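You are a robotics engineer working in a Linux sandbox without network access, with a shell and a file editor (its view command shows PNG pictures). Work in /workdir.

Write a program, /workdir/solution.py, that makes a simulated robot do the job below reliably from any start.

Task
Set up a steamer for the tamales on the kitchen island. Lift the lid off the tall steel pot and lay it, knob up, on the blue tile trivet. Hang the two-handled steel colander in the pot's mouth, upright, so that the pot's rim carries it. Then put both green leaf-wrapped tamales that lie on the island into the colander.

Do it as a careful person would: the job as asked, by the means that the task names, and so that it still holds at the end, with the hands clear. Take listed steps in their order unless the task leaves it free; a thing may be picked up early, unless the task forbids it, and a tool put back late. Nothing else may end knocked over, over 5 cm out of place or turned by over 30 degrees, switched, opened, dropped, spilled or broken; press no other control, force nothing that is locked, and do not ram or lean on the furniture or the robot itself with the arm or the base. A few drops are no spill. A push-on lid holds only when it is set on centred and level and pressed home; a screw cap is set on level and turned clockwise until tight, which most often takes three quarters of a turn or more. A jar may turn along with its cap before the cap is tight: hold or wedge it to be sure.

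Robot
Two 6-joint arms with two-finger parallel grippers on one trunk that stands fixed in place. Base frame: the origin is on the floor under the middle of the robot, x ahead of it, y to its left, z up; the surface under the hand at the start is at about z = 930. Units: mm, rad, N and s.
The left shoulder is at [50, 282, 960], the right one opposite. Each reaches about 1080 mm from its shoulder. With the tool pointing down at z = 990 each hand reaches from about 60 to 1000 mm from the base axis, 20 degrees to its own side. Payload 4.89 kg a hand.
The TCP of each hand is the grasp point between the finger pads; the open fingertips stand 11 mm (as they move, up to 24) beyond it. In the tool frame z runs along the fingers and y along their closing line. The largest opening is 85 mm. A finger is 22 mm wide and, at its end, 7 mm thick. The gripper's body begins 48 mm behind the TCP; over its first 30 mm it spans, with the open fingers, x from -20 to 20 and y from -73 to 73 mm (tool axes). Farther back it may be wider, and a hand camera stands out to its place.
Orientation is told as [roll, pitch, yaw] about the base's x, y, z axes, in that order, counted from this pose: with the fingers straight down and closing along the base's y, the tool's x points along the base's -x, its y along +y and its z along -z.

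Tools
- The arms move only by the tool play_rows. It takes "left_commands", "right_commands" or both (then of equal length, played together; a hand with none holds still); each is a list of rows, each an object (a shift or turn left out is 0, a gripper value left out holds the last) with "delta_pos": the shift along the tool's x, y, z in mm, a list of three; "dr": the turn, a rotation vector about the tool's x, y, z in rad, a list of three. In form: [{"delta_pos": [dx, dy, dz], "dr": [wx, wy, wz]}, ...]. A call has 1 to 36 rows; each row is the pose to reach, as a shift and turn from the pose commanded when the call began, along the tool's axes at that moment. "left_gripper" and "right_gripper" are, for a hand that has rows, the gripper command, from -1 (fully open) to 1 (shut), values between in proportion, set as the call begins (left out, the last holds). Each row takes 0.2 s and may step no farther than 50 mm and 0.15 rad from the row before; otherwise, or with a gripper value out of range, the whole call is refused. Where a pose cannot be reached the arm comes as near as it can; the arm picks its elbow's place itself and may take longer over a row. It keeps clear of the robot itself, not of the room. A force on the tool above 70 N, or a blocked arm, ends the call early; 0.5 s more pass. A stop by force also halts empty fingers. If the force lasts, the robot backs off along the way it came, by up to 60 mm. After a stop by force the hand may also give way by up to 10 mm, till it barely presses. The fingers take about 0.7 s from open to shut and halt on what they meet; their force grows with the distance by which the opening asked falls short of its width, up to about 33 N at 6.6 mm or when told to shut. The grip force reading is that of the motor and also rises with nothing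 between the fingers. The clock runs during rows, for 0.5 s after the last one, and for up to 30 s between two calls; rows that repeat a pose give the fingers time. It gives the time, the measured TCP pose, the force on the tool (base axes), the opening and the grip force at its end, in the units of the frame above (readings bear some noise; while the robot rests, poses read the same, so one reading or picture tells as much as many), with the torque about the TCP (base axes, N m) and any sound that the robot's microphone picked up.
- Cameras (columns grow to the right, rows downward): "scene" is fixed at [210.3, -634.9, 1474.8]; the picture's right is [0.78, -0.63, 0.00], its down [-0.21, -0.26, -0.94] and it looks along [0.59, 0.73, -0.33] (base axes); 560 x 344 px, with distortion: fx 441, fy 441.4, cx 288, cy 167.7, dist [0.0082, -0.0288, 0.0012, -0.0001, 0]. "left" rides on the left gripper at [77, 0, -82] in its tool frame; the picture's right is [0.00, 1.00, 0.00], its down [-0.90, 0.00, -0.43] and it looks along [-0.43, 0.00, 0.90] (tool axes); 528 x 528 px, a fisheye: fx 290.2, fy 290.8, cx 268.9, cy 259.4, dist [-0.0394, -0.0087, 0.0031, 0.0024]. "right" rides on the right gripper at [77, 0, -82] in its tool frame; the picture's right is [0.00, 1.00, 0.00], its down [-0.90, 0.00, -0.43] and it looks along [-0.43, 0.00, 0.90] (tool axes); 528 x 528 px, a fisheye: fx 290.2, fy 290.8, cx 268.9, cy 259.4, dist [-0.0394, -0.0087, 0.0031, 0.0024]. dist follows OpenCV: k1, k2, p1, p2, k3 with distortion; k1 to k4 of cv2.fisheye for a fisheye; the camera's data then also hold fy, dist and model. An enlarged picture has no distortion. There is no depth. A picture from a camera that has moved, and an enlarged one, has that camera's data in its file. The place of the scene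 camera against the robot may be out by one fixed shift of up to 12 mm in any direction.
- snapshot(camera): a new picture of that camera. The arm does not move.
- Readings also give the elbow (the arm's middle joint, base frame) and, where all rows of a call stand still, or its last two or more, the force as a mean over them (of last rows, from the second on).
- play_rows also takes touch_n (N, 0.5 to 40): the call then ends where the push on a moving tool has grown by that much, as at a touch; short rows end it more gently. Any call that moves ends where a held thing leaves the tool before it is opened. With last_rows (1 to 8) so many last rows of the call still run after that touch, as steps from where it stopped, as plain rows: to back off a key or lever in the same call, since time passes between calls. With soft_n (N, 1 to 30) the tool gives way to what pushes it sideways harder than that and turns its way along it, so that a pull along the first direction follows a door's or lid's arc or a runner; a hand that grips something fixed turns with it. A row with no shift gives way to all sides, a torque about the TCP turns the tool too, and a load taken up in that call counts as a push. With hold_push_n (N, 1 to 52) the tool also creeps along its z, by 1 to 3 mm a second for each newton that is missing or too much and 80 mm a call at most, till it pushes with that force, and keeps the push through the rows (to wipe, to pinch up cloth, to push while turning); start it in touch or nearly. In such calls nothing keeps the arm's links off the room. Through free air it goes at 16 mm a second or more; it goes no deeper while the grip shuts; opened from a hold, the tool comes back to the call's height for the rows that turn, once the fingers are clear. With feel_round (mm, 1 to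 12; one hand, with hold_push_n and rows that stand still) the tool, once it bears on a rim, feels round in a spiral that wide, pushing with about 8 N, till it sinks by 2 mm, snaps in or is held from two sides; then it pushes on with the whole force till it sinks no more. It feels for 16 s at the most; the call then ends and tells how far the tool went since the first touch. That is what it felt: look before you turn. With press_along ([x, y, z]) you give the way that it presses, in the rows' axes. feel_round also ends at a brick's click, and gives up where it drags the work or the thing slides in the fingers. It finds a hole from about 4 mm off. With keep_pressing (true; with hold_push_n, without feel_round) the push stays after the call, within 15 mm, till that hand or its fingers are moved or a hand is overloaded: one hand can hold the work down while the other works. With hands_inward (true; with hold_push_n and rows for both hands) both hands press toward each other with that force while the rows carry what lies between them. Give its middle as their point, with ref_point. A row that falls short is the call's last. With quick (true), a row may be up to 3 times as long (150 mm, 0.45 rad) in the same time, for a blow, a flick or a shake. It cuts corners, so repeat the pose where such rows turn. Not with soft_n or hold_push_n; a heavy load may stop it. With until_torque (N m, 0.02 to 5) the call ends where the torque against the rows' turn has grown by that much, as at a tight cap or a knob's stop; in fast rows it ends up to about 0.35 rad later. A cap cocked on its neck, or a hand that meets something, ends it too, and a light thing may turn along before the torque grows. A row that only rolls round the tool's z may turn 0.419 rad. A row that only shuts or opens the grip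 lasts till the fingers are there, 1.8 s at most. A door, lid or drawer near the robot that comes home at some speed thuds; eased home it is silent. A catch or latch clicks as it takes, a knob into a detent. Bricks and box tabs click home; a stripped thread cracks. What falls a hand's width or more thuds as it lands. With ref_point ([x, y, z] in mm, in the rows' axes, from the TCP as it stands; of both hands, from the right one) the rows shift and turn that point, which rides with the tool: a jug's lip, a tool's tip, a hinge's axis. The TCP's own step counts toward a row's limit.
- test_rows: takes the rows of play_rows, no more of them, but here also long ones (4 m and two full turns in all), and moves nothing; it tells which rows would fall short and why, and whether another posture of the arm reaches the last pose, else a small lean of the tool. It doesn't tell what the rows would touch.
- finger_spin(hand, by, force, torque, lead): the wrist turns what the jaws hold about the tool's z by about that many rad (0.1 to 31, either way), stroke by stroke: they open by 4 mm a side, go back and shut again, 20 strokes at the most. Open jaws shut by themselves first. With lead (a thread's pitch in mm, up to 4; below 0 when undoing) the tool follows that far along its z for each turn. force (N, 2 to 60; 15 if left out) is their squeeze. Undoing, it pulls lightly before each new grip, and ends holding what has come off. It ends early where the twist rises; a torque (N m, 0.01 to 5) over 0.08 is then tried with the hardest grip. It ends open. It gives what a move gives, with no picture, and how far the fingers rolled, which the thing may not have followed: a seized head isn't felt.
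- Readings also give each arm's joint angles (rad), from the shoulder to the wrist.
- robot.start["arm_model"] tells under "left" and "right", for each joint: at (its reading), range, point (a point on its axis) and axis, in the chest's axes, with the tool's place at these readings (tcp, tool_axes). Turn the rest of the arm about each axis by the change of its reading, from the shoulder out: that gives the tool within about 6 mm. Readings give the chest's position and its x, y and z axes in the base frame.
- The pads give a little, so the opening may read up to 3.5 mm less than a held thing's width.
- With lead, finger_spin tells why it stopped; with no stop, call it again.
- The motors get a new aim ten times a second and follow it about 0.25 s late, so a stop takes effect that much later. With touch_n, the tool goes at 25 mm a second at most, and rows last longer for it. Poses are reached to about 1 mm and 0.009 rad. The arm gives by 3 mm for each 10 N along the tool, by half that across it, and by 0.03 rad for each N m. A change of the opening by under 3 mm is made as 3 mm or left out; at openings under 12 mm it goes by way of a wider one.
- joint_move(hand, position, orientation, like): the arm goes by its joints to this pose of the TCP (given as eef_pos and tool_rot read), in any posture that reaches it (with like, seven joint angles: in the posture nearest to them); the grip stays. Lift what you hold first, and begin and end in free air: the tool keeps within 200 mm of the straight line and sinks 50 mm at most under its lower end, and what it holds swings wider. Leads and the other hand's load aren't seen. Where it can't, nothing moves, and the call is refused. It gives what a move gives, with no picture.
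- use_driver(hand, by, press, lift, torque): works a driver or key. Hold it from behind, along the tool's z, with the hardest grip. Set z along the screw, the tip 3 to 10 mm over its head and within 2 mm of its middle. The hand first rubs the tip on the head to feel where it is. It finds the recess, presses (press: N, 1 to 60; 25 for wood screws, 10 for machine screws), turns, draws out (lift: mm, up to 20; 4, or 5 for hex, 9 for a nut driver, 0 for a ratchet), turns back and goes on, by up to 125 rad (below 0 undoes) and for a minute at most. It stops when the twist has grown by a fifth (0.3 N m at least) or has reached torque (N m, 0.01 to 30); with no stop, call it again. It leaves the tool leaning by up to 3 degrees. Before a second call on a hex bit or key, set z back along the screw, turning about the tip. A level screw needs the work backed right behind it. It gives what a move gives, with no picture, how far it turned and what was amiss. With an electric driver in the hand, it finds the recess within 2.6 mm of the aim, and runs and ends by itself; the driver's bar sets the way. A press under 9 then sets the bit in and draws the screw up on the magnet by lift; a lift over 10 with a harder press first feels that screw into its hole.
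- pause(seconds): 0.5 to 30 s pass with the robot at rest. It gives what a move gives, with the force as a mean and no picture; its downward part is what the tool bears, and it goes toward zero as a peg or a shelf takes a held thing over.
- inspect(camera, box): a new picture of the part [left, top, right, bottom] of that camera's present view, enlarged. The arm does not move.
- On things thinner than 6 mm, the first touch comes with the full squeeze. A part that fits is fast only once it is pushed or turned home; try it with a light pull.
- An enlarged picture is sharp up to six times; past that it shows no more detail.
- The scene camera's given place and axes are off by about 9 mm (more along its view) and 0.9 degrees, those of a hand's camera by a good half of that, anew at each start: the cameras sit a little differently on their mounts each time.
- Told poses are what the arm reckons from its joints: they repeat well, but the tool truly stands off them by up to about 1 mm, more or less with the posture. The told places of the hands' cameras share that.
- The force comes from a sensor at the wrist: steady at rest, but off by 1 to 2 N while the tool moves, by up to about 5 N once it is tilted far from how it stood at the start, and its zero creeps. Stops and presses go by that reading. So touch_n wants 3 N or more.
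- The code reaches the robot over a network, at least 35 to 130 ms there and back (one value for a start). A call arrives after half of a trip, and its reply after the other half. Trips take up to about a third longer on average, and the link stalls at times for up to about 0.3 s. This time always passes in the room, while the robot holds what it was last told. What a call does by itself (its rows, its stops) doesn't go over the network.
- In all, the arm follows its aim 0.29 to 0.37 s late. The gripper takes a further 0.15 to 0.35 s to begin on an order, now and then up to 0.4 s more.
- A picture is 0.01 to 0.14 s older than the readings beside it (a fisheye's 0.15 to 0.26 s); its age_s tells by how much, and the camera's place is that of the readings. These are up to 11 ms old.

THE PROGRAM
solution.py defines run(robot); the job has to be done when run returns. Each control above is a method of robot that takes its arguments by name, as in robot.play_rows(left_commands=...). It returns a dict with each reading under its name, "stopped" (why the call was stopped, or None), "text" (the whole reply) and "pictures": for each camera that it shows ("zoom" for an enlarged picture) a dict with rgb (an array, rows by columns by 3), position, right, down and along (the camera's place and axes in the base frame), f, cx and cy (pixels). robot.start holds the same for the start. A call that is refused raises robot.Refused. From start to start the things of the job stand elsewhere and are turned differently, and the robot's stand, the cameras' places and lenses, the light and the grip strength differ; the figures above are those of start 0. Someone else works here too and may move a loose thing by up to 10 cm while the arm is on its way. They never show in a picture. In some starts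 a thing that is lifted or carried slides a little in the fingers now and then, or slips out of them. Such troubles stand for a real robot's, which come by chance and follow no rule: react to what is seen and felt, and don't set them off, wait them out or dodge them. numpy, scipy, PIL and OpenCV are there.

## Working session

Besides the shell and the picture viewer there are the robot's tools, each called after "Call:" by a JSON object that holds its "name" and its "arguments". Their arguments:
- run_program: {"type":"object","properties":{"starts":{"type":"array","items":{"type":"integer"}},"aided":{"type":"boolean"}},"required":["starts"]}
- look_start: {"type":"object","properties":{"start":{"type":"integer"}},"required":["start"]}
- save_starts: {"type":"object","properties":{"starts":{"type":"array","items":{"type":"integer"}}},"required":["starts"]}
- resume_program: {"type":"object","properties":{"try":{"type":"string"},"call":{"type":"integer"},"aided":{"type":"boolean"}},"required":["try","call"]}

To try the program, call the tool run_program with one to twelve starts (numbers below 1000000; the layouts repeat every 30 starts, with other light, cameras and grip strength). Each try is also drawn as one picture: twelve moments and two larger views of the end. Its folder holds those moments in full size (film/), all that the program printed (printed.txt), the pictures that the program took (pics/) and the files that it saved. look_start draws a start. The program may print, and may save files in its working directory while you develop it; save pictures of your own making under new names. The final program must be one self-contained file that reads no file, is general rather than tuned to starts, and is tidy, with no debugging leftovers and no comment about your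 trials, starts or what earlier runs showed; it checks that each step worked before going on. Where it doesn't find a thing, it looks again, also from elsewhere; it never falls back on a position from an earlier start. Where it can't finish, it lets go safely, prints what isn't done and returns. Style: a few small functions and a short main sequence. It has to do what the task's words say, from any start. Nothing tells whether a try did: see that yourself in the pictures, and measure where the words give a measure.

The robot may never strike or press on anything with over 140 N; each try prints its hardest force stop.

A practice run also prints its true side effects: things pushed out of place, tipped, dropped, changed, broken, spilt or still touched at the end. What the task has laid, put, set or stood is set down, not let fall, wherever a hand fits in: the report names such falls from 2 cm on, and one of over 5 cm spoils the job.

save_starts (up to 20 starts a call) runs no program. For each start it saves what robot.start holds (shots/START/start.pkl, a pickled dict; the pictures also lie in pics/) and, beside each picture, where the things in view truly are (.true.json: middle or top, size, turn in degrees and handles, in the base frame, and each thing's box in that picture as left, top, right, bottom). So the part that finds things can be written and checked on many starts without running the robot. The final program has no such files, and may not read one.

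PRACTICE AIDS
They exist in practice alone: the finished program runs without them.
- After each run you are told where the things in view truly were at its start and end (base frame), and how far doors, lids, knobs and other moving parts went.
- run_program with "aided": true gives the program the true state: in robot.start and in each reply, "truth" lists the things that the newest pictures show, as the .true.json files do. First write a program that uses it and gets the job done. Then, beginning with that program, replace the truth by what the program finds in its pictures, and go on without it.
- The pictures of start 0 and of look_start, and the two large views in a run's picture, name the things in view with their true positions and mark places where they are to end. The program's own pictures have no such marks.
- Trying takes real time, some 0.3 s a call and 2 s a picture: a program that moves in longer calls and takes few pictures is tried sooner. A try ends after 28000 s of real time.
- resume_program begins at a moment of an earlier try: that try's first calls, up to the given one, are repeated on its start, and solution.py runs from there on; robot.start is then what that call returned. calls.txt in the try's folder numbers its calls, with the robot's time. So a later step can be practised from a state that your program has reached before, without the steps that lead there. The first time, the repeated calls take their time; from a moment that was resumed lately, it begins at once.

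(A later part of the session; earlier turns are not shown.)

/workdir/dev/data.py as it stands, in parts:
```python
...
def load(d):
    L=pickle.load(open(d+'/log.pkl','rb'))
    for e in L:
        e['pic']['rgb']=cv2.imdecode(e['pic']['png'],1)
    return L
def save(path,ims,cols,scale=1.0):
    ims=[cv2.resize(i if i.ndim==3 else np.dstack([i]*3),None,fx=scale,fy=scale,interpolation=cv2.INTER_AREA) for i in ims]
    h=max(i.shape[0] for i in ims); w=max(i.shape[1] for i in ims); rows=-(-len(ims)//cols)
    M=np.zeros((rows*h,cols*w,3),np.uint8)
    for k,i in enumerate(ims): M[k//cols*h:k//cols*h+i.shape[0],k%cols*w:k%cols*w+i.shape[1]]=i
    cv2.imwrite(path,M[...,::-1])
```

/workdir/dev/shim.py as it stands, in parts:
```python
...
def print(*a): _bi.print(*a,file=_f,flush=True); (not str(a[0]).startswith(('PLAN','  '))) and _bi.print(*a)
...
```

```bash
cd /workdir && cat dev/p_5job.py dev/shim.py
```

```text
# ---------------------------------------------------------------- keeping track of things

class Job:
    """The arms, their cameras and what is known of the things on the island."""

    def __init__(self, robot):
        self.robot = robot
        self.arms = {hand: Arm(robot, hand) for hand in SIDE}
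        self.errors = {hand: np.zeros(6) for hand in SIDE}
        self.things, self.laid_in, self.setbacks = {}, 0, Counter()

    def others(self, name=None):
        return [thing for key, thing in self.things.items() if key != name]

    def travel(self, arm, goal, opening=None, name=None):
        """Bring a hand, and the thing `name` in it, through free air to a pose."""
        riding = finger_balls(max(arm.read("width"), opening or 0))
        if name:
            riding = np.vstack([riding, placed(LOAD[arm.load.kind], arm.load.at, arm.load.axes)])
        path = route(arm.hand, arm.pose(), goal, riding, self.others(name), self.arms[OTHER[arm.hand]].balls())
        arm.go(path, 28 if name else 45, opening)

    def park(self, arm):
        if np.linalg.norm(arm.pose()[0] - lookout(arm.hand)[0]) > 10:
            self.travel(arm, lookout(arm.hand), OPEN)

    def snap(self, hand):
        """A hand camera's picture, once the arm is at rest."""
        self.arms[hand].readings = self.robot.pause(seconds=0.5)
        return self.robot.snapshot(camera=hand)["pictures"][hand]

    def look(self, *hands):
        balls = np.vstack([arm.balls() for arm in self.arms.values()])
        return [Sight(self.snap(hand), self.errors[hand], balls) for hand in hands]


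def standing(kind):
    return TABLE + STANDS[kind]


def keep_or_find(sights, kind, known, heights):
    """A thing at about its known pose if it is seen there, else at the first of the heights at which it is found."""
    if known:
        known = fit(sights, known, 4, [0.04, 0.04, 0.02])
    found = [known] if known and is_seen(sights, known) else []
    for z in heights:
        found = found or find(sights, kind, z)
    return found[0] if found else None


def settle(sights, known, found):
    """Of a known pose and a newly found one, the known one stays unless the pictures clearly speak for the other."""
    return found if found and (not known or evidence(sights, found) > evidence(sights, known) + 0.2) else known


def recognise(job, sights):
    """Bring what is known of the things up to date; tells whether all of them are accounted for."""
    old, new, rim = job.things, {}, standing("pot")
    new["colander"] = keep_or_find(sights, "colander", old.get("colander"), [standing("colander"), rim + COLANDER_OVER_POT])
    heights = [standing("lid") + 4, rim + LID_OVER_POT]
    new["lid"] = keep_or_find(sights, "lid", old.get("lid"), heights if "pot" in old else heights[1:])
    covers = [thing for thing in new.values() if thing and thing.at[2] > rim]
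    if covers:
        new["pot"] = Thing("pot", covers[0].at - (covers[0].at[2] - rim) * covers[0].axes[:, 2], np.eye(3))
    else:
        new["pot"] = next(iter(find(sights, "pot", rim, old["pot"].at if "pot" in old else None)), None)
    sights = [sight.past([thing for thing in new.values() if thing]) for sight in sights]
    for kind in ("trivet", "block"):
        new[kind] = settle(sights, old.get(kind), next(iter(find(sights, kind, standing(kind))), None))
    tamales = find(sights, "tamal", standing("tamal"))[:2]
    for k, tamal in enumerate(sorted(tamales, key=lambda thing: thing.at[0])):
        known = [thing for thing in old.values() if thing.kind == "tamal" and gap(thing.at, tamal.at) < 40]
        new[f"tamal {k}"] = settle(sights, next(iter(known), None), tamal)
    job.things = {**{name: thing for name, thing in old.items() if thing.kind != "tamal"},
                  **{name: thing for name, thing in new.items() if thing}}
    job.laid_in = min(job.laid_in, 2 - len(tamales))
    return all(new[kind] for kind in ("pot", "lid", "colander", "trivet")) and len(tamales) + job.laid_in == 2


def survey(job):
    """Look over the island from the lookouts, and from elsewhere while something is missing."""
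    for arm in job.arms.values():
        job.park(arm)
    sights = job.look(*SIDE)
    for x, hand in [(x, hand) for x in (720.0, 480.0) for hand in ("right", "left")]:
        if recognise(job, sights):
            return
        job.travel(job.arms[hand], (np.array([x, 180 * SIDE[hand], 1380]), leaning(-0.3 * SIDE[hand], x / 900)))
        sights += job.look(hand)
        job.park(job.arms[hand])
    recognise(job, sights)


def get_bearings(job):
    """Calibrate both hand cameras on the way to the lookouts."""
    for hand, arm in job.arms.items():
        job.travel(arm, (np.array([520.0, 260 * SIDE[hand], 1290]), leaning(0, 0, SIDE[hand] * np.pi / 2)))
        pictures = [job.robot.start["pictures"][hand], job.snap(hand)]
        job.park(arm)
        job.errors[hand] = calibrate(pictures + [job.snap(hand)])


# ---------------------------------------------------------------- the steps

Step = namedtuple("Step", "words name target ways")


def look_closely(job, arm, name, expected, slack):
    """A thing's pose from a hand's camera close by; it has to lie within `slack` of where it is expected."""
    sights, kind = job.look(arm.hand), expected.kind
    found = [fit(sights, expected, [3, 3, 0], [0, 0, 0.04])] + find(sights, kind, expected.at[2], expected.at)
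    found = [thing for thing in found if is_seen(sights, thing)]
    if not found:
        raise Stuck(f"The {kind} is not to be seen where it was")
    seen = job.things[name] = max(found, key=lambda thing: evidence(sights, thing) - 0.002 * gap(thing.at, expected.at))
    turn = (yaw(seen) - yaw(expected) + np.pi / 2) % np.pi - np.pi / 2 if kind == "tamal" else 0.0
    if gap(seen.at, expected.at) + 100 * abs(turn) > slack:
        raise Stuck(f"The {kind} is not where it was")
    return Thing(kind, seen.at, euler("Z", turn) @ expected.axes)


def take(job, name, plan):
    """Go to a thing, look at it from close by, grip it and lift it."""
    arm, kind = job.arms[plan.hand], plan.thing.kind
    job.travel(arm, plan.take[0], HANDLING[kind].enter)
    seen = look_closely(job, arm, name, plan.thing, 30)
    spin = seen.axes @ plan.thing.axes.T
    off, grip, lifted = ((seen.at + spin @ (p - plan.thing.at), spin @ R) for p, R in plan.take)
    arm.go([off, (grip[0] + 0.6 * (off[0] - grip[0]), grip[1])], 15)
    arm.go([grip], 5, touch_n=6)
    look_closely(job, arm, name, seen, 15)
    arm.squeeze(kind)
    if not arm.holds(kind):
        raise Stuck(f"The grip on the {kind} reads {arm.read('width')} mm")
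    arm.take_over(seen)
    arm.go([lifted], 8)
    arm.squeeze(kind)


def look_at_load(job, arm, target):
    """Check with both cameras how the thing sits in the hand, and where the thing `target` stands that is to bear it."""
    sights = job.look(*SIDE)
    held = fit(sights, arm.carried(), 4, 0.06)
    if not arm.holds(held.kind):
        raise Stuck(f"The {held.kind} has slipped out")
    if is_seen(sights, held):
        arm.take_over(held)
    if target:
        sights, known = [sight.past([arm.carried()]) for sight in sights], job.things[target]
        near = known if target == "trivet" else fit(sights, known, [3, 3, 0], 0)
        job.things[target] = settle(sights, near, next(iter(find(sights, target, known.at[2], known.at)), None))


def put(job, arm, step, above):
    """Carry the held thing to a pose above its place, check on both from there, and set it down."""
    handling = HANDLING[arm.load.kind]
    for _ in range(4):
        job.travel(arm, above, name=step.name)
        look_at_load(job, arm, step.target)
        plan = plan_move(arm.hand, arm.carried(), step.ways(), job.others(step.name), arm.grip_on_load())
        if plan.put is None:
            break
        above, *way, (p, R), out = plan.put
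        if np.linalg.norm(above[0] - arm.pose()[0]) < 40 and np.linalg.norm(turn_between(arm.pose()[1], above[1])) < 0.35:
            arm.go([above], 15)
            arm.follow(way + [(p - 5 * UP, R)], 5, touch_n=5)
            if arm.pose()[0][2] < p[2] + handling.short:
                job.things[step.name] = arm.carried()
                arm.release(arm.load.kind)
                return arm.go([out], 12)
            arm.go([above], 10)
    raise Stuck(f"The {arm.load.kind} does not go down there")


def let_go(job, arm, name):
    """After trouble, put back what the hand still holds, open it and draw it back."""
    if arm.load and arm.holds(arm.load.kind):
        origin = job.things[name]
        back = Step("", name, None, lambda: onto(origin.at, yaw(origin) + degrees(-30, 30, 10)))
        plan = plan_move(arm.hand, arm.carried(), back.ways(), job.others(name), arm.grip_on_load())
        with suppress(Stuck):
            if plan.put:
                return put(job, arm, back, plan.put[0])
    p, R = arm.pose()
    if arm.load and arm.holds(arm.load.kind):
        arm.follow([(p - (arm.carried().at[2] - standing(arm.load.kind)) * UP, R)], 5, touch_n=5)
    kind = job.things[name].kind
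    if arm.load:
        del job.things[name]
    arm.release(kind)
    arm.follow([(arm.pose()[0] - 60 * R[..., 2], R)], 12)


def turn_round(job, name):
    """Push a tamal round that no hand can grip as it lies."""
    hand, (above, start, *sweep, away) = plan_turning(job.things[name], job.others(name))
    arm = job.arms[hand]
    job.travel(arm, above, 0.0)
    stopped = arm.follow([start], 5, touch_n=5) or arm.follow(sweep, 5, touch_n=8)
    p, R = arm.pose()
    arm.go([(p + 45 * UP, R) if stopped else away], 10)


def stopover(job, step, score):
    """A step and its plan to a bare spot from which an arm gets the thing to its goal with a better score, or None."""
    thing, others = job.things[step.name], job.others(step.name)
    spots = np.stack(grid(np.arange(540, 720, 20.0), np.arange(-160, 240, 20.0), TABLE + 20, 0.0), -1)
    spot = spots[np.argmax(np.minimum(clearance(spots[:, None], others), 170) - 0.1 * np.hypot(*(spots[:, :2] - [600, 0]).T))]
    spot = np.r_[spot[:2], standing(thing.kind)]
    onward = max((plan_move(hand, Thing(thing.kind, spot, euler("Z", reach_heading(hand, spot))), step.ways(), others)
                  for hand in SIDE), key=lambda plan: plan.score)
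    if onward.score > score + 8 and gap(spot, thing.at) > 40:
        turns = degrees(0, 350, 10)
        ways = onto(spot, yaw(onward.thing) + turns)._replace(cost=30 * np.abs(np.sin(turns)))
        plan = best_plan(thing, ways, others, job.setbacks)
        if plan.put:
            return Step("", step.name, None, lambda: ways), plan
    return None


def attempt(job, step):
    """Try a step, or one that leads up to it; after trouble the hand is left empty."""
    thing = job.things[step.name]
    plan = best_plan(thing, step.ways(), job.others(step.name), job.setbacks)
    step, plan = (plan.score < 0 and stopover(job, step, plan.score)) or (step, plan)
    if not plan.put and thing.kind == "tamal":
        return turn_round(job, step.name)
    if not plan.put:
        raise Stuck(f"No arm can bring the {thing.kind} there")
    arm = job.arms[plan.hand]
    try:
        take(job, step.name, plan)
        put(job, arm, step, plan.put[0])
        job.laid_in += step.target == "colander"
        job.setbacks.clear()
    except Stuck as trouble:
        print(f"{trouble}; looking again.")
        job.setbacks[arm.hand] += 1
        let_go(job, arm, step.name)


def rests_on(job, name, base, height, most_tilt):
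    thing, base = job.things.get(name), job.things.get(base)
    return thing and base and np.linalg.norm(thing.at - base.at - height * UP) < 20 and tilt(thing) < most_tilt


def steps_left(job):
    """What is still to do, in its order."""
    steps, loose = [], [name for name in job.things if job.things[name].kind == "tamal"]
    if not rests_on(job, "lid", "trivet", STANDS["lid"], 0.15):
        steps.append(Step("lay the lid on the trivet", "lid", "trivet", lambda: onto_trivet(job.things["trivet"])))
    if not rests_on(job, "colander", "pot", COLANDER_OVER_POT, 0.14):
        steps.append(Step("hang the colander in the pot", "colander", "pot", lambda: into_pot(job.things["pot"])))
    return steps + [Step("put a tamal into the colander", f"tamal {k}", "colander",
                         lambda: into_colander(job.things["colander"], 2 - len(loose))) for k in range(2 - job.laid_in)]


def run(robot):
    job = Job(robot)
    try:
        get_bearings(job)
        survey(job)
        for _ in range(14):
            steps = steps_left(job)
            if not steps or not {steps[0].name, steps[0].target} <= set(job.things):
                break
            attempt(job, steps[0])
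            survey(job)
    except (Stuck, robot.Refused) as trouble:
        print(trouble)
    for step in steps_left(job):
        print("Not done:", step.words)


# ---- development shim
import pickle as _pk, time as _tm, builtins as _bi
_f=open('trace.txt','w')
def print(*a): _bi.print(*a,file=_f,flush=True); (not str(a[0]).startswith(('PLAN','  '))) and _bi.print(*a)
class _Spy:
    def __init__(s,robot):
        s.r=robot; s.start=robot.start; s.Refused=robot.Refused; s.last_truth=robot.start.get('truth',[]); s.tag='start'; s.log=[]; s.calls=[]; s.n=0; s.note(robot.start,'start',{})
    def note(s,r,name,kw):
        T=r.get('truth')
        if T is not None: s.last_truth=T
        if 'clock' in r: s.now={k:v for k,v in r.items() if k not in('pictures','truth','text','arm_model')}
        s.calls.append(dict(n=s.n,name=name,hand='left' if 'left_commands' in kw else 'right' if 'right_commands' in kw else None,kw={k:v for k,v in kw.items() if 'commands' not in k},truth=T,now=s.now,stopped=r.get('stopped'),fresh='clock' in r))
        if r.get('stopped'): print(f'    [{s.n}] stop',r['stopped'][:90])
        for cam,p in r['pictures'].items():
            q={k:v for k,v in p.items() if k!='rgb'}; q['png']=cv2.imencode('.png',p['rgb'])[1]
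            s.log.append(dict(n=s.n,tag=s.tag,cam=cam,pic=q,truth=T,now=s.now))
    def __getattr__(s,name):
        def call(**kw):
            s.n+=1
            r=getattr(s.r,name)(**kw); s.note(r,name,kw); return r
        return call
def _tagged(f,tag):
    def g(*a,**k):
        SPY.tag=tag(*a); return f(*a,**k)
    return g
survey=_tagged(survey,lambda *a:'survey'); get_bearings=_tagged(get_bearings,lambda *a:'cal')
look_closely=_tagged(look_closely,lambda *a:('close ' if a[4]>20 else 'at ')+a[3].kind); look_at_load=_tagged(look_at_load,lambda *a:'load '+a[1].load.kind)
def _err(t):
    k={'stock pot':('pot',86),'stock pot lid':('lid',21),'colander':('colander',62.5),'tile trivet':('trivet',4),'leaf-wrapped tamal':('tamal',0),'block of cheese':('block',0)}
    C=[np.array(x['centre'])+k[x['name']][1]*t.axes[:,2] for x in _recent() if k.get(x['name'],(0,))[0]==t.kind]
    return f"{t.kind}{np.round(t.at).astype(int).tolist()} t{np.degrees(tilt(t)):.0f} "+(f"e{np.round(min((t.at-c for c in C),key=np.linalg.norm)).astype(int).tolist()}" if C else '')
def _recent(): return [t for c in SPY.calls[-4:] for t in c['truth'] or []][::-1]
def _after(f,show):
    def g(*a,**k):
        r=f(*a,**k); print(f'  [{SPY.n}]',show(r,*a)); return r
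    return g
recognise=_after(recognise,lambda r,job,S:f'SURVEY {bool(r)} in={job.laid_in} '+' | '.join(_err(t)+f' {evidence(S,t):.2f}' for t in job.things.values()))
look_closely=_after(look_closely,lambda r,*a:'CLOSE '+_err(r))
look_at_load=_after(look_at_load,lambda r,job,arm,t:'LOAD '+_err(arm.carried())+(' -> '+_err(job.things[t]) if t else ''))
best_plan=_after(best_plan,lambda r,*a:f'PLAN {r.thing.kind} {r.hand} {r.score:.1f} {r.put and r.put[-2][0].round()}')
calibrate=_after(calibrate,lambda r,*a:f'CAL {r[:3].round(1)} {np.degrees(r[3:]).round(2)}')
_run=run
def run(robot):
    global SPY
    SPY=spy=_Spy(robot); t0=_tm.process_time()
    try: _run(spy)
    finally:
        _pk.dump(spy.log,open('log.pkl','wb')); _pk.dump(spy.calls,open('calls.pkl','wb')); print('  cpu',round(_tm.process_time()-t0))
```

```bash
cd /workdir && for r in runs/012_start2 runs/012_start45 runs/012_start8; do echo == $r; head -50 $r/trace.txt | cut -c1-330; done; cat dev/vh.py dev/data.py dev/events.py
```

```text
== runs/012_start2
  [6] CAL [-1.8  1.8 -6.3] [ 0.13  0.59 -0.27]
  [12] CAL [0.3 3.4 7.9] [ 0.18 -0.45  0.39]
  [16] SURVEY True in=0 colander[515, 22, 1055] t0 e[-1, -2, 0] 0.56 | lid[885, -13, 1144] t0 e[7, -1, 0] 0.41 | pot[885, -13, 1102] t0 e[7, -1, 0] 0.30 | trivet[802, 308, 938] t0 e[-4, -3, 0] 0.44 | block[532, 294, 950] t0  0.58 | tamal[547, -296, 944] t0 e[1, 2, 0] 0.62 | tamal[789, -358, 944] t0 e[1, 5, 0] 0.54
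  [16] PLAN lid left 8.4 [800. 312. 994.]
The lid is not to be seen where it was; looking again.
  [27] SURVEY True in=0 colander[517, 24, 1055] t2 e[-1, -2, 1] 0.57 | lid[879, -12, 1144] t3 e[0, 0, 0] 0.41 | pot[877, -12, 1102] t0 e[-1, 0, 0] 0.33 | trivet[802, 308, 938] t0 e[-4, -3, 0] 0.44 | block[532, 294, 950] t0  0.58 | tamal[547, -296, 944] t0 e[1, 2, 0] 0.61 | tamal[789, -358, 944] t0 e[1, 5, 0] 0.54
  [27] PLAN lid left 8.0 [800. 304. 994.]
The lid is not to be seen where it was; looking again.
  [40] SURVEY True in=0 colander[516, 24, 1056] t1 e[0, -2, 1] 0.57 | lid[880, -12, 1143] t3 e[1, 1, -1] 0.41 | pot[878, -11, 1102] t0 e[0, 1, 0] 0.34 | trivet[802, 308, 938] t0 e[-4, -3, 0] 0.44 | block[532, 294, 950] t0  0.59 | tamal[547, -296, 944] t0 e[1, 2, 0] 0.62 | tamal[789, -358, 944] t0 e[1, 5, 0] 0.53
  [40] PLAN lid left 8.0 [800. 304. 994.]
The lid is not to be seen where it was; looking again.
  [53] SURVEY True in=0 colander[517, 23, 1056] t2 e[-1, -2, 1] 0.56 | lid[880, -12, 1143] t4 e[1, 1, -1] 0.40 | pot[878, -11, 1102] t0 e[0, 1, 0] 0.34 | trivet[802, 308, 938] t0 e[-4, -3, 0] 0.44 | block[532, 294, 950] t0  0.57 | tamal[547, -296, 944] t0 e[1, 2, 0] 0.62 | tamal[789, -358, 944] t0 e[1, 5, 0] 0.54
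  [53] PLAN lid left 8.0 [800. 304. 994.]
The lid is not to be seen where it was; looking again.
  [66] SURVEY True in=0 colander[516, 24, 1055] t2 e[-1, -1, 1] 0.56 | lid[880, -12, 1143] t3 e[1, 1, -1] 0.41 | pot[878, -11, 1102] t0 e[0, 1, 0] 0.34 | trivet[802, 308, 938] t0 e[-4, -3, 0] 0.44 | block[532, 294, 950] t0  0.58 | tamal[547, -296, 944] t0 e[1, 2, 0] 0.62 | tamal[789, -358, 944] t0 e[1, 5, 0] 0.54
  [66] PLAN lid left 8.0 [800. 304. 994.]
The lid is not to be seen where it was; looking again.
  [79] SURVEY True in=0 colander[515, 22, 1055] t1 e[0, -3, 1] 0.56 | lid[883, -13, 1143] t4 e[3, -1, -1] 0.41 | pot[880, -12, 1102] t0 e[2, 0, 0] 0.34 | trivet[802, 308, 938] t0 e[-4, -3, 0] 0.44 | block[532, 294, 950] t0  0.58 | tamal[547, -296, 944] t0 e[1, 2, 0] 0.63 | tamal[789, -358, 944] t0 e[1, 5, 0] 0.53
  [79] PLAN lid left 8.0 [800. 304. 994.]
The lid is not to be seen where it was; looking again.
  [92] SURVEY True in=0 colander[516, 24, 1056] t1 e[1, -2, 2] 0.55 | lid[883, -13, 1143] t4 e[3, -1, -1] 0.41 | pot[880, -12, 1102] t0 e[2, 0, 0] 0.34 | trivet[802, 308, 938] t0 e[-4, -3, 0] 0.44 | block[532, 294, 950] t0  0.57 | tamal[547, -296, 944] t0 e[1, 2, 0] 0.63 | tamal[789, -358, 944] t0 e[1, 5, 0] 0.53
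  [92] PLAN lid left 8.0 [800. 304. 994.]
The lid is not to be seen where it was; looking again.
  [105] SURVEY True in=0 colander[516, 23, 1056] t1 e[0, -2, 2] 0.56 | lid[879, -13, 1144] t4 e[0, 0, 0] 0.41 | pot[877, -11, 1102] t0 e[-1, 1, 0] 0.34 | trivet[802, 308, 938] t0 e[-4, -3, 0] 0.43 | block[532, 294, 950] t0  0.57 | tamal[547, -296, 944] t0 e[1, 2, 0] 0.63 | tamal[789, -358, 944] t0 e[1, 5, 0] 0.53
  [105] PLAN lid left 8.0 [800. 304. 994.]
The lid is not to be seen where it was; looking again.
  [118] SURVEY True in=0 colander[517, 24, 1055] t2 e[-1, -2, 1] 0.57 | lid[879, -12, 1144] t3 e[0, 0, 0] 0.41 | pot[877, -11, 1102] t0 e[-1, 1, 0] 0.34 | trivet[802, 308, 938] t0 e[-4, -3, 0] 0.43 | block[532, 294, 950] t0  0.57 | tamal[547, -296, 944] t0 e[1, 2, 0] 0.62 | tamal[789, -358, 944] t0 e[1, 5, 0] 0.52
  [118] PLAN lid left 8.0 [800. 304. 994.]
The lid is not to be seen where it was; looking again.
  [131] SURVEY True in=0 colander[517, 23, 1055] t2 e[0, -2, 1] 0.55 | lid[879, -13, 1144] t4 e[0, 0, 0] 0.40 | pot[877, -12, 1102] t0 e[-1, 0, 0] 0.33 | trivet[802, 308, 938] t0 e[-4, -3, 0] 0.44 | block[532, 294, 950] t0  0.58 | tamal[547, -296, 944] t0 e[1, 2, 0] 0.61 | tamal[789, -358, 944] t0 e[1, 5, 0] 0.51
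  [131] PLAN lid left 8.0 [800. 304. 994.]
The lid is not to be seen where it was; looking again.
  [144] SURVEY True in=0 colander[516, 23, 1056] t1 e[-1, -2, 1] 0.55 | lid[879, -13, 1144] t4 e[0, 0, 0] 0.40 | pot[877, -12, 1102] t0 e[-1, 0, 0] 0.34 | trivet[802, 308, 938] t0 e[-4, -3, 0] 0.44 | block[532, 294, 950] t0  0.56 | tamal[547, -296, 944] t0 e[1, 2, 0] 0.62 | tamal[789, -358, 944] t0 e[1, 5, 0] 0.54
  [144] PLAN lid left 8.0 [800. 304. 994.]
The lid is not to be seen where it was; looking again.
  [157] SURVEY True in=0 colander[517, 23, 1055] t1 e[0, -2, 1] 0.55 | lid[879, -12, 1144] t4 e[0, 0, 0] 0.41 | pot[877, -11, 1102] t0 e[-1, 1, 0] 0.33 | trivet[802, 308, 938] t0 e[-4, -3, 0] 0.44 | block[532, 294, 950] t0  0.53 | tamal[547, -296, 944] t0 e[1, 2, 0] 0.61 | tamal[789, -358, 944] t0 e[1, 5, 0] 0.52
  [157] PLAN lid left 8.0 [800. 304. 994.]
The lid is not to be seen where it was; looking again.
  [170] SURVEY True in=0 colander[517, 23, 1056] t2 e[-1, -2, 1] 0.57 | lid[880, -12, 1144] t4 e[0, 0, 0] 0.41 | pot[877, -11, 1102] t0 e[-1, 1, 0] 0.34 | trivet[802, 308, 938] t0 e[-4, -3, 0] 0.44 | block[532, 294, 950] t0  0.58 | tamal[547, -296, 944] t0 e[1, 2, 0] 0.63 | tamal[789, -358, 944] t0 e[1, 5, 0] 0.53
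  [170] PLAN lid left 8.0 [800. 304. 994.]
The lid is not to be seen where it was; looking again.
  [183] SURVEY True in=0 colander[516, 23, 1056] t2 e[-1, -2, 2] 0.56 | lid[879, -12, 1144] t4 e[0, 0, 0] 0.41 | pot[877, -11, 1102] t0 e[-1, 1, 0] 0.32 | trivet[802, 308, 938] t0 e[-4, -3, 0] 0.44 | block[532, 294, 950] t0  0.57 | tamal[547, -296, 944] t0 e[1, 2, 0] 0.63 | tamal[789, -358, 944] t0 e[1, 5, 0] 0.54
  [183] PLAN lid left 8.0 [800. 304. 994.]
The lid is not to be seen where it was; looking again.
  [196] SURVEY True in=0 colander[517, 24, 1055] t1 e[0, -1, 1] 0.54 | lid[883, -13, 1143] t4 e[4, 0, -1] 0.41 | pot[881, -11, 1102] t0 e[3, 1, 0] 0.33 | trivet[802, 308, 938] t0 e[-4, -3, 0] 0.44 | block[532, 294, 950] t0  0.58 | tamal[547, -296, 944] t0 e[1, 2, 0] 0.63 | tamal[789, -358, 944] t0 e[1, 5, 0] 0.53
Not done: lay the lid on the trivet
Not done: hang the colander in the pot
Not done: put a tamal into the colander
Not done: put a tamal into the colander
  cpu 38
== runs/012_start45
  [6] CAL [ 0.3  0.9 -1.6] [-0.49 -0.1  -0.4 ]
  [12] CAL [-2.3  4.   1.8] [ 0.21  0.08 -0.14]
  [16] SURVEY True in=0 colander[490, -27, 1055] t0 e[0, 0, 0] 0.62 | lid[966, 15, 1144] t0 e[1, 0, 0] 0.57 | pot[966, 15, 1102] t0 e[1, 0, 0] 0.47 | trivet[674, 236, 938] t0 e[-3, -3, 0] 0.61 | block[532, 239, 950] t0  0.56 | tamal[429, -346, 944] t0 e[-1, 1, 0] 0.65 | tamal[987, -344, 944] t0 e[-5, 4, 0] 0.47
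  [16] PLAN lid right -3.9 [675. 230. 993.]
  [19] CLOSE lid[965, 15, 1144] t0 e[0, 0, 0]
  [23] CLOSE lid[966, 16, 1144] t0 e[1, 1, 0]
  [31] LOAD lid[672, 238, 1035] t1 e[-1, 1, 0] -> trivet[674, 236, 938] t0 e[-3, -3, 0]
    [33] stop stopped in row 12 (right hand): the force on the tool changed by as much as was asked; the
  [41] SURVEY True in=0 colander[491, -28, 1056] t1 e[2, -1, 1] 0.65 | lid[678, 234, 986] t1 e[3, -1, 0] 0.64 | pot[966, 16, 1102] t0 e[1, 1, 0] 0.68 | trivet[674, 236, 938] t0 e[-3, -3, 0] 0.00 | block[532, 239, 950] t0  0.56 | tamal[429, -346, 944] t0 e[-1, 1, 0] 0.64 | tamal[987, -344, 944] t0 e[-5, 4, 0] 0.44
  [41] PLAN colander left -2.4 [ 865.   53. 1130.]
  [44] CLOSE colander[490, -27, 1056] t1 e[1, 1, 1]
  [48] CLOSE colander[490, -26, 1056] t1 e[1, 1, 1]
  [56] LOAD colander[944, 15, 1259] t9 e[4, -1, -2] -> pot[964, 16, 1102] t0 e[-1, 1, 0]
    [58] stop stopped in row 21 (left hand): the force on the tool changed by as much as was asked; the 
  [67] SURVEY True in=0 colander[969, 18, 1147] t1 e[5, 1, -2] 0.53 | lid[677, 233, 987] t1 e[2, -1, 1] 0.68 | pot[969, 18, 1102] t0 e[5, 2, 0] 0.07 | trivet[674, 236, 938] t0 e[-3, -3, 0] -0.00 | block[532, 239, 950] t0  0.60 | tamal[429, -346, 944] t0 e[-1, 1, 0] 0.64 | tamal[987, -344, 944] t0 e[-5, 4, 0] 0.42
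  [67] PLAN tamal left -23.5 [ 986.    3. 1099.]
  [71] CLOSE tamal[429, -347, 944] t0 e[-1, 0, 0]
  [75] CLOSE tamal[428, -347, 944] t0 e[-2, 0, 0]
  [85] LOAD tamal[962, -8, 1183] t27 e[-3, -2, -1] -> colander[967, 17, 1147] t1 e[3, 0, -2]
The tamal does not go down there; looking again.
    [86] stop stopped in row 13 (left hand): the held thing left the tool; the commanded pose is now the
  [95] SURVEY True in=0 colander[968, 17, 1147] t6  0.57 | lid[678, 234, 986] t0  0.69 | pot[969, 22, 1102] t0  0.07 | trivet[674, 236, 938] t0  -0.00 | block[532, 239, 950] t0  0.61 | tamal[904, -265, 944] t0  0.43 | tamal[987, -344, 944] t0  0.43
  [95] PLAN tamal left -inf None
  [95] PLAN tamal left -inf None
no arm reaches the tamal
Not done: put a tamal into the colander
Not done: put a tamal into the colander
  cpu 20
== runs/012_start8
  [6] CAL [ -2.3   4.1 -11.1] [-0.13  0.15 -0.4 ]
  [12] CAL [ 1.9  6.5 -4.8] [-0.05 -0.44  0.32]
  [16] SURVEY True in=0 colander[487, -36, 1055] t0 e[-1, 1, 0] 0.55 | lid[889, -8, 1144] t0 e[4, -2, 0] 0.52 | pot[889, -8, 1102] t0 e[4, -2, 0] 0.41 | trivet[699, 317, 938] t0 e[0, -1, 0] 0.66 | block[533, 286, 950] t0  0.63 | tamal[746, -307, 944] t0 e[-2, 5, 0] 0.51 | tamal[1038, -226, 944] t0 e[0, -1, 0] 0.28
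  [16] PLAN lid right 1.4 [699. 313. 994.]
  [19] CLOSE lid[884, -6, 1144] t0 e[-1, 0, 0]
The lid is not to be seen where it was; looking again.
  [31] SURVEY True in=0 colander[487, -36, 1056] t1 e[-1, 1, 1] 0.60 | lid[885, -6, 1147] t1 e[0, 0, 3] 0.53 | pot[885, -5, 1102] t0 e[0, 1, 0] 0.45 | trivet[699, 317, 938] t0 e[0, -1, 0] 0.65 | block[533, 286, 950] t0  0.66 | tamal[746, -307, 944] t0 e[-2, 5, 0] 0.51 | tamal[1038, -226, 944] t0 e[0, -1, 0] 0.28
  [31] PLAN lid left 0.4 [696. 319. 994.]
  [34] CLOSE lid[885, -6, 1147] t1 e[0, 1, 3]
  [38] CLOSE lid[885, -5, 1147] t1 e[0, 1, 3]
  [46] LOAD lid[699, 315, 1036] t1 e[0, -1, 3] -> trivet[699, 317, 938] t0 e[0, -1, 0]
    [48] stop stopped in row 12 (left hand): the force on the tool changed by as much as was asked; the 
  [56] SURVEY True in=0 colander[488, -34, 1056] t2 e[-2, 2, 1] 0.59 | lid[701, 318, 990] t1 e[1, 1, 4] 0.64 | pot[887, -6, 1102] t0 e[2, 0, 0] 0.75 | trivet[699, 317, 938] t0 e[0, -1, 0] 0.00 | block[533, 286, 950] t0  0.64 | tamal[746, -307, 944] t0 e[-2, 5, 0] 0.50 | tamal[1038, -226, 944] t0 e[0, -1, 0] 0.28
  [56] PLAN colander right 6.5 [ 786.  -43. 1130.]
  [59] CLOSE colander[485, -36, 1056] t2 e[-4, 1, 1]
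  [63] CLOSE colander[485, -36, 1056] t2 e[-4, 0, 1]
  [71] LOAD colander[884, -6, 1257] t1 e[-3, -2, 1] -> pot[883, -7, 1102] t0 e[-2, -1, 0]
    [73] stop stopped in row 24 (right hand): the force on the tool changed by as much as was asked; the
  [82] SURVEY True in=0 colander[888, -6, 1149] t1 e[4, 1, 0] 0.51 | lid[701, 318, 990] t1 e[0, 1, 4] 0.61 | pot[889, -5, 1102] t0 e[4, 1, 0] 0.08 | trivet[699, 317, 938] t0 e[0, -1, 0] -0.00 | block[533, 286, 950] t0  0.56 | tamal[746, -307, 944] t0 e[-2, 5, 0] 0.51 | tamal[1038, -226, 944] t0 e[0, -1, 0] 0.27
  [82] PLAN tamal right 6.5 [ 894.    0. 1086.]
  [85] CLOSE tamal[749, -312, 944] t0 e[1, 0, 0]
  [89] CLOSE tamal[748, -312, 944] t0 e[0, 0, 0]
  [99] LOAD tamal[877, -17, 1176] t14 e[1, 0, -12] -> colander[886, -6, 1149] t1 e[1, 1, 0]
  [109] SURVEY True in=1 colander[887, -5, 1152] t1 e[1, 0, 2] 0.47 | lid[700, 318, 991] t2 e[0, 1, 5] 0.59 | pot[886, -5, 1102] t0 e[1, 1, 0] 0.13 | trivet[699, 317, 938] t0 e[0, -1, 0] 0.00 | block[533, 286, 950] t0  0.64 | tamal[1038, -226, 944] t0 e[0, -1, 0] 0.26
  [109] PLAN tamal right -10.1 [ 882.   -6. 1117.]
  [109] PLAN tamal right -15.0 [603.   3. 956.]
  [113] CLOSE tamal[1038, -226, 944] t0 e[0, -1, 0]
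  [117] CLOSE tamal[1038, -226, 944] t0 e[0, -1, 0]
  [128] LOAD tamal[598, 0, 989] t6 e[-1, 1, -3]
    [130] stop stopped in row 11 (right hand): the force on the tool changed by as much as was asked; the
  [138] SURVEY True in=1 colander[887, -5, 1151] t1 e[2, 1, 1] 0.48 | lid[700, 318, 991] t2 e[0, 1, 5] 0.60 | pot[887, -4, 1102] t0 e[2, 2, 0] 0.07 | trivet[699, 317, 938] t0 e[0, -1, 0] 0.01 | block[533, 286, 950] t0  0.60 | tamal[600, 1, 943] t0 e[0, 2, -1] 0.70
  [138] PLAN tamal right 8.6 [ 883.   -7. 1114.]
  [141] CLOSE tamal[598, -3, 943] t0 e[-2, -2, -1]
  [145] CLOSE tamal[598, -3, 943] t0 e[-2, -2, -1]
  [155] LOAD tamal[864, -15, 1181] t7 e[-1, 3, -8] -> colander[887, -6, 1151] t1 e[2, 0, 1]
  [165] SURVEY True in=2 colander[886, -6, 1152] t0 e[1, -1, 3] 0.51 | lid[701, 318, 990] t2 e[0, 1, 5] 0.61 | pot[886, -6, 1102] t0 e[1, 0, 0] 0.12 | trivet[699, 317, 938] t0 e[0, -1, 0] 0.00 | block[533, 286, 950] t0  0.60
  cpu 28
import sys,time,os; sys.path.insert(0,'dev')
from data import *
DEBUG={}
exec(''.join(open('dev/'+f).read() for f in ['p_0head.py','p_1arm.py','p_2plan.py','p_4see.py']))
np.set_printoptions(precision=2,suppress=True,linewidth=200)
RUNS=sorted(glob.glob('runs/008_start*')+glob.glob('runs/009_start1?')+glob.glob('runs/011_start4?'))
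def truth(e):
    W={};n=0
    for t in e['truth']:
        k={'stock pot':('pot',86),'stock pot lid':('lid',21),'colander':('colander',62.5),'tile trivet':('trivet',4),'leaf-wrapped tamal':('tamal',0),'block of cheese':('block',0)}.get(t['name'])
        if not k: continue
        name=k[0]
        if name=='tamal': name+=str(n); n+=1
        W[name]=Thing(k[0],np.array(t['centre'],float)+k[1]*UP,euler('Z',np.radians(t.get('yaw',0))))
    return W
def tool(e,h): return np.array(e['now'][h+'_eef_pos']),Rotation.from_euler('xyz',e['now'][h+'_tool_rot']).as_matrix()@DOWN
CAL=pickle.load(open('dev/cal.pkl','rb'))
def sight(d,e):
    B=[]
    for h in SIDE:
        p,R=tool(e,h); B.append(placed(finger_balls(e['now'][h+'_width']),p,R))
        B.append(placed(BODY_BALLS[:3],p,R) if h==e['cam'] else arm_balls(h,joints_for(h,p,R)[0]))
    return Sight(e['pic'],CAL[d,e['cam']],np.vstack(B))
import pickle,glob,cv2,numpy as np
def load(d):
    L=pickle.load(open(d+'/log.pkl','rb'))
    for e in L:
        e['pic']['rgb']=cv2.imdecode(e['pic']['png'],1)
    return L
def save(path,ims,cols,scale=1.0):
    ims=[cv2.resize(i if i.ndim==3 else np.dstack([i]*3),None,fx=scale,fy=scale,interpolation=cv2.INTER_AREA) for i in ims]
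    h=max(i.shape[0] for i in ims); w=max(i.shape[1] for i in ims); rows=-(-len(ims)//cols)
    M=np.zeros((rows*h,cols*w,3),np.uint8)
    for k,i in enumerate(ims): M[k//cols*h:k//cols*h+i.shape[0],k%cols*w:k%cols*w+i.shape[1]]=i
    cv2.imwrite(path,M[...,::-1])
import pickle,sys,numpy as np
from scipy.spatial.transform import Rotation as Ro
from scipy.optimize import linear_sum_assignment as lsa
for d in sys.argv[1:]:
    print('==',d)
    C=pickle.load(open(d+'/calls.pkl','rb')); last={}
    for c in C:
        extra={k:v for k,v in c['now'].items() if not k.startswith(('left','right','chest','clock','stopped'))}
        if c['fresh'] and (extra or (c['stopped'] and 'as much as was asked' not in c['stopped'])): print(' ',c['n'],c['now']['clock'],(c['stopped'] or '')[:70],extra)
        if not c['truth']: continue
        for name in set(t['name'] for t in c['truth']):
            T=[t for t in c['truth'] if t['name']==name]; old=last.setdefault(name,[])
            P=[np.array(t['centre']) for t in T]
            pairs=list(zip(*lsa([[np.linalg.norm(p-o['c'])**.5 for o in old] for p in P]))) if old else []
            for i,t in enumerate(T):
                rel={h:(P[i]-c['now'][h+'_eef_pos'])@(Ro.from_euler('xyz',c['now'][h+'_tool_rot']).as_matrix()@np.diag([-1,1,-1])) for h in ('left','right')}
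                h=min(rel,key=lambda h:np.linalg.norm(rel[h])); held=c['now'][h+'_finger_force']>1.5 and np.linalg.norm(rel[h])<140
                new=dict(c=P[i],rel=rel[h],held=held,tilt=t.get('tilt',0))
                j=dict(pairs).get(i)
                if j is None: old.append(new); continue
                o=old[j]; dc=np.linalg.norm(o['c']-P[i])
                if not c['fresh'] and dc<4: continue
                if held and o['held']:
                    dr=np.linalg.norm(o['rel']-rel[h])
                    if dr>5 and dc>4 and abs(dr-dc)>1: print(f"  {c['n']} {c['now']['clock']} in hand {name[-8:]} {np.round(rel[h]-o['rel'])} tilt {o['tilt']}->{new['tilt']} z {P[i][2]}")
                elif dc>6: print(f"  {c['n']} {c['now']['clock']} MOVED {name[-8:]} {o['c'].astype(int)}->{P[i].astype(int)} tilt {new['tilt']} near {np.linalg.norm(rel[h]):.0f} washeld {o['held']}")
                old[j]=new
```

```bash
cd /workdir && python3 - <<'E'
import pickle,numpy as np
C=pickle.load(open('runs/012_start45/calls.pkl','rb'))
for c in C[68:92]:
    n=c['now']; print(c['n'],c['name'],c['kw'],n['clock'],n['left_eef_pos'],n['left_tool_rot'],n['left_width'],n['left_finger_force'],n['left_wrist_force'],(c['stopped'] or '')[:200],[(t['centre'],t.get('tilt')) for t in c['truth'] or [] if 'tamal' in t['name']])
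E
ls runs/012_start45; cat runs/012_start45/printed.txt
```

```text
68 play_rows {'left_gripper': -1.0} 138.7 [500.4, -114.6, 1218.4] [0.231, 0.005, -2.094] 85.1 0.1 [-0.1, 0.6, -0.2]  [([430.0, -347.0, 944.0], 0), ([992.0, -348.0, 944.0], 0)]
69 play_rows {'left_gripper': -1.0} 141.8 [406.5, -342.3, 1022.9] [0.08, 0.346, -3.131] 85.1 0.1 [-0.1, 0.4, -0.4]  [([430.0, -347.0, 944.0], 0), ([992.0, -348.0, 944.0], 0)]
70 pause {'seconds': 0.5} 142.9 [406.9, -342.4, 1022.8] [0.082, 0.346, -3.129] 85.1 0.1 [-0.4, 0.5, -0.2]  [([430.0, -347.0, 944.0], 0), ([992.0, -348.0, 944.0], 0)]
71 snapshot {'camera': 'left'} 142.9 [406.9, -342.4, 1022.8] [0.082, 0.346, -3.129] 85.1 0.1 [-0.4, 0.5, -0.2]  [([430.0, -347.0, 944.0], 0), ([992.0, -348.0, 944.0], 0)]
72 play_rows {} 144.8 [414.2, -344.9, 995.9] [0.073, 0.347, -3.066] 85.1 0.0 [-0.5, 0.4, -0.1]  [([430.0, -347.0, 944.0], 0), ([992.0, -348.0, 944.0], 0)]
73 play_rows {'touch_n': 6} 147.3 [426.1, -345.8, 955.3] [0.071, 0.347, -3.058] 85.1 0.0 [-0.4, 0.6, -0.4]  [([430.0, -347.0, 944.0], 0), ([992.0, -348.0, 944.0], 0)]
74 pause {'seconds': 0.5} 148.4 [425.9, -345.8, 954.8] [0.071, 0.347, -3.058] 85.1 0.0 [-0.5, 0.5, -0.4]  [([430.0, -347.0, 944.0], 0), ([992.0, -348.0, 944.0], 0)]
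75 snapshot {'camera': 'left'} 148.4 [425.9, -345.8, 954.8] [0.071, 0.347, -3.058] 85.1 0.0 [-0.5, 0.5, -0.4]  [([430.0, -347.0, 944.0], 0), ([992.0, -348.0, 944.0], 0)]
76 play_rows {'left_gripper': -0.5670588235294116} 151.0 [425.7, -345.8, 955.2] [0.071, 0.347, -3.058] 68.0 5.0 [-1.0, 1.2, 0.5]  [([430.0, -346.0, 944.0], 0), ([992.0, -348.0, 944.0], 0)]
77 play_rows {} 151.9 [425.8, -345.8, 955.2] [0.071, 0.347, -3.058] 68.0 4.8 [-0.5, 0.5, 0.3]  [([430.0, -346.0, 944.0], 0), ([992.0, -348.0, 944.0], 0)]
78 play_rows {'left_gripper': -0.49411764705882355} 153.9 [425.6, -345.8, 955.6] [0.07, 0.347, -3.06] 66.4 10.0 [-0.8, 0.3, 0.6]  [([430.0, -346.0, 944.0], 0), ([992.0, -348.0, 944.0], 0)]
79 play_rows {} 154.8 [425.6, -345.8, 955.6] [0.07, 0.347, -3.06] 66.4 10.5 [-0.5, 0.3, 0.5]  [([430.0, -346.0, 944.0], 0), ([992.0, -348.0, 944.0], 0)]
80 play_rows {} 156.3 [415.7, -346.8, 985.1] [0.079, 0.349, -3.056] 66.4 9.9 [-0.3, 0.4, -2.3]  [([421.0, -348.0, 973.0], 1), ([992.0, -348.0, 944.0], 0)]
81 play_rows {} 164.5 [956.2, 0.8, 1202.1] [0.396, 0.675, -3.009] 65.6 8.3 [-1.2, 1.3, -2.7]  [([965.0, -6.0, 1184.0], 27), ([992.0, -348.0, 944.0], 0)]
82 pause {'seconds': 0.5} 165.6 [956.2, 0.8, 1202.2] [0.396, 0.675, -3.009] 65.6 8.5 [-1.3, 1.5, -2.8]  [([965.0, -6.0, 1184.0], 27), ([992.0, -348.0, 944.0], 0)]
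83 snapshot {'camera': 'left'} 165.6 [956.2, 0.8, 1202.2] [0.396, 0.675, -3.009] 65.6 8.5 [-1.3, 1.5, -2.8]  [([965.0, -6.0, 1184.0], 27), ([992.0, -348.0, 944.0], 0)]
84 pause {'seconds': 0.5} 166.7 [956.2, 0.8, 1202.2] [0.396, 0.675, -3.009] 65.6 7.8 [-1.3, 1.5, -3.1]  [([965.0, -6.0, 1184.0], 27), ([992.0, -348.0, 944.0], 0)]
85 snapshot {'camera': 'right'} 166.7 [956.2, 0.8, 1202.2] [0.396, 0.675, -3.009] 65.6 7.8 [-1.3, 1.5, -3.1]  [([965.0, -6.0, 1184.0], 27), ([992.0, -348.0, 944.0], 0)]
86 play_rows {} 170.8 [793.1, -156.0, 1198.7] [0.375, 0.461, -2.965] 62.7 0.1 [-0.9, 1.5, -0.8] stopped in row 13 (left hand): the held thing left the tool; the commanded pose is now the measured one [([909.0, -266.0, 945.0], 179), ([992.0, -348.0, 944.0], 0)]
87 play_rows {'left_gripper': -0.8823529411764706} 172.8 [792.8, -156.3, 1198.8] [0.375, 0.461, -2.965] 80.3 0.1 [-1.3, 1.2, -1.1]  []
88 play_rows {} 173.7 [792.8, -156.3, 1198.8] [0.375, 0.461, -2.965] 80.3 0.1 [-1.0, 1.2, -1.2]  []
89 play_rows {} 175.5 [764.5, -139.2, 1249.0] [0.375, 0.461, -2.965] 80.3 0.1 [-1.0, 0.5, -1.3]  []
90 play_rows {'left_gripper': -1.0} 183.6 [542.1, 384.8, 1407.9] [-0.688, 0.449, 1.332] 85.1 0.1 [-1.0, 1.0, -1.5]  []
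91 play_rows {'left_gripper': -1.0} 186.1 [480.1, 400.2, 1399.8] [0.0, 0.957, 2.539] 85.1 0.0 [-1.0, 1.2, -1.6]  []
calls.pkl
calls.txt
film
film.png
log.pkl
pics
printed.txt
solution.py
trace.txt
The tamal does not go down there; looking again.
no arm reaches the tamal
Not done: put a tamal into the colander
Not done: put a tamal into the colander
```

```bash
cd /workdir && python3 dev/events.py runs/012_start45; cat dev/grips.py; python3 - <<'E'
import sys; sys.path.insert(0,'dev')
from data import *
L=load('runs/012_start45')
ims=[e['pic']['rgb'] for e in L if e['n'] in (75,83,85)]
L=load('runs/012_start2')
ims+=[e['pic']['rgb'] for e in L if e['tag']=='close lid'][:1]
L=load('runs/012_start8')
ims+=[e['pic']['rgb'] for e in L if e['tag']in('close lid','at lid')][:2]
save('/tmp/m.png',ims,3,0.9)
E
```

```text
== runs/012_start45
  59 113.8 MOVED colander [ 965   17 1095]->[ 964   18 1087] tilt 2 near 119 washeld True
  81 164.5 in hand ed tamal [-6. -1.  7.] tilt 1->27 z 1184.0
  86 170.8 stopped in row 13 (left hand): the held thing left the tool; the comma {'heard': 'thud'}
  86 170.8 MOVED ed tamal [ 965   -6 1184]->[ 909 -266  945] tilt 179 near 300 washeld True
import pickle,sys,numpy as np
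for d in sys.argv[1:]:
    C=pickle.load(open(d+'/calls.pkl','rb')); out=[]
    for i,c in enumerate(C):
        for h in ('left','right'):
            g=c['kw'].get(h+'_gripper')
            if g is not None and abs((1-g)*42.5-67)<1:
                seq=[(x['now'][h+'_width'],x['now'][h+'_finger_force']) for x in C[i:i+7] if x['fresh']]
                out.append(h[0]+str(c['n'])+' '+' '.join(f'{w:.0f}/{f:.1f}' for w,f in seq))
    print(d[-7:],' | '.join(out))
```

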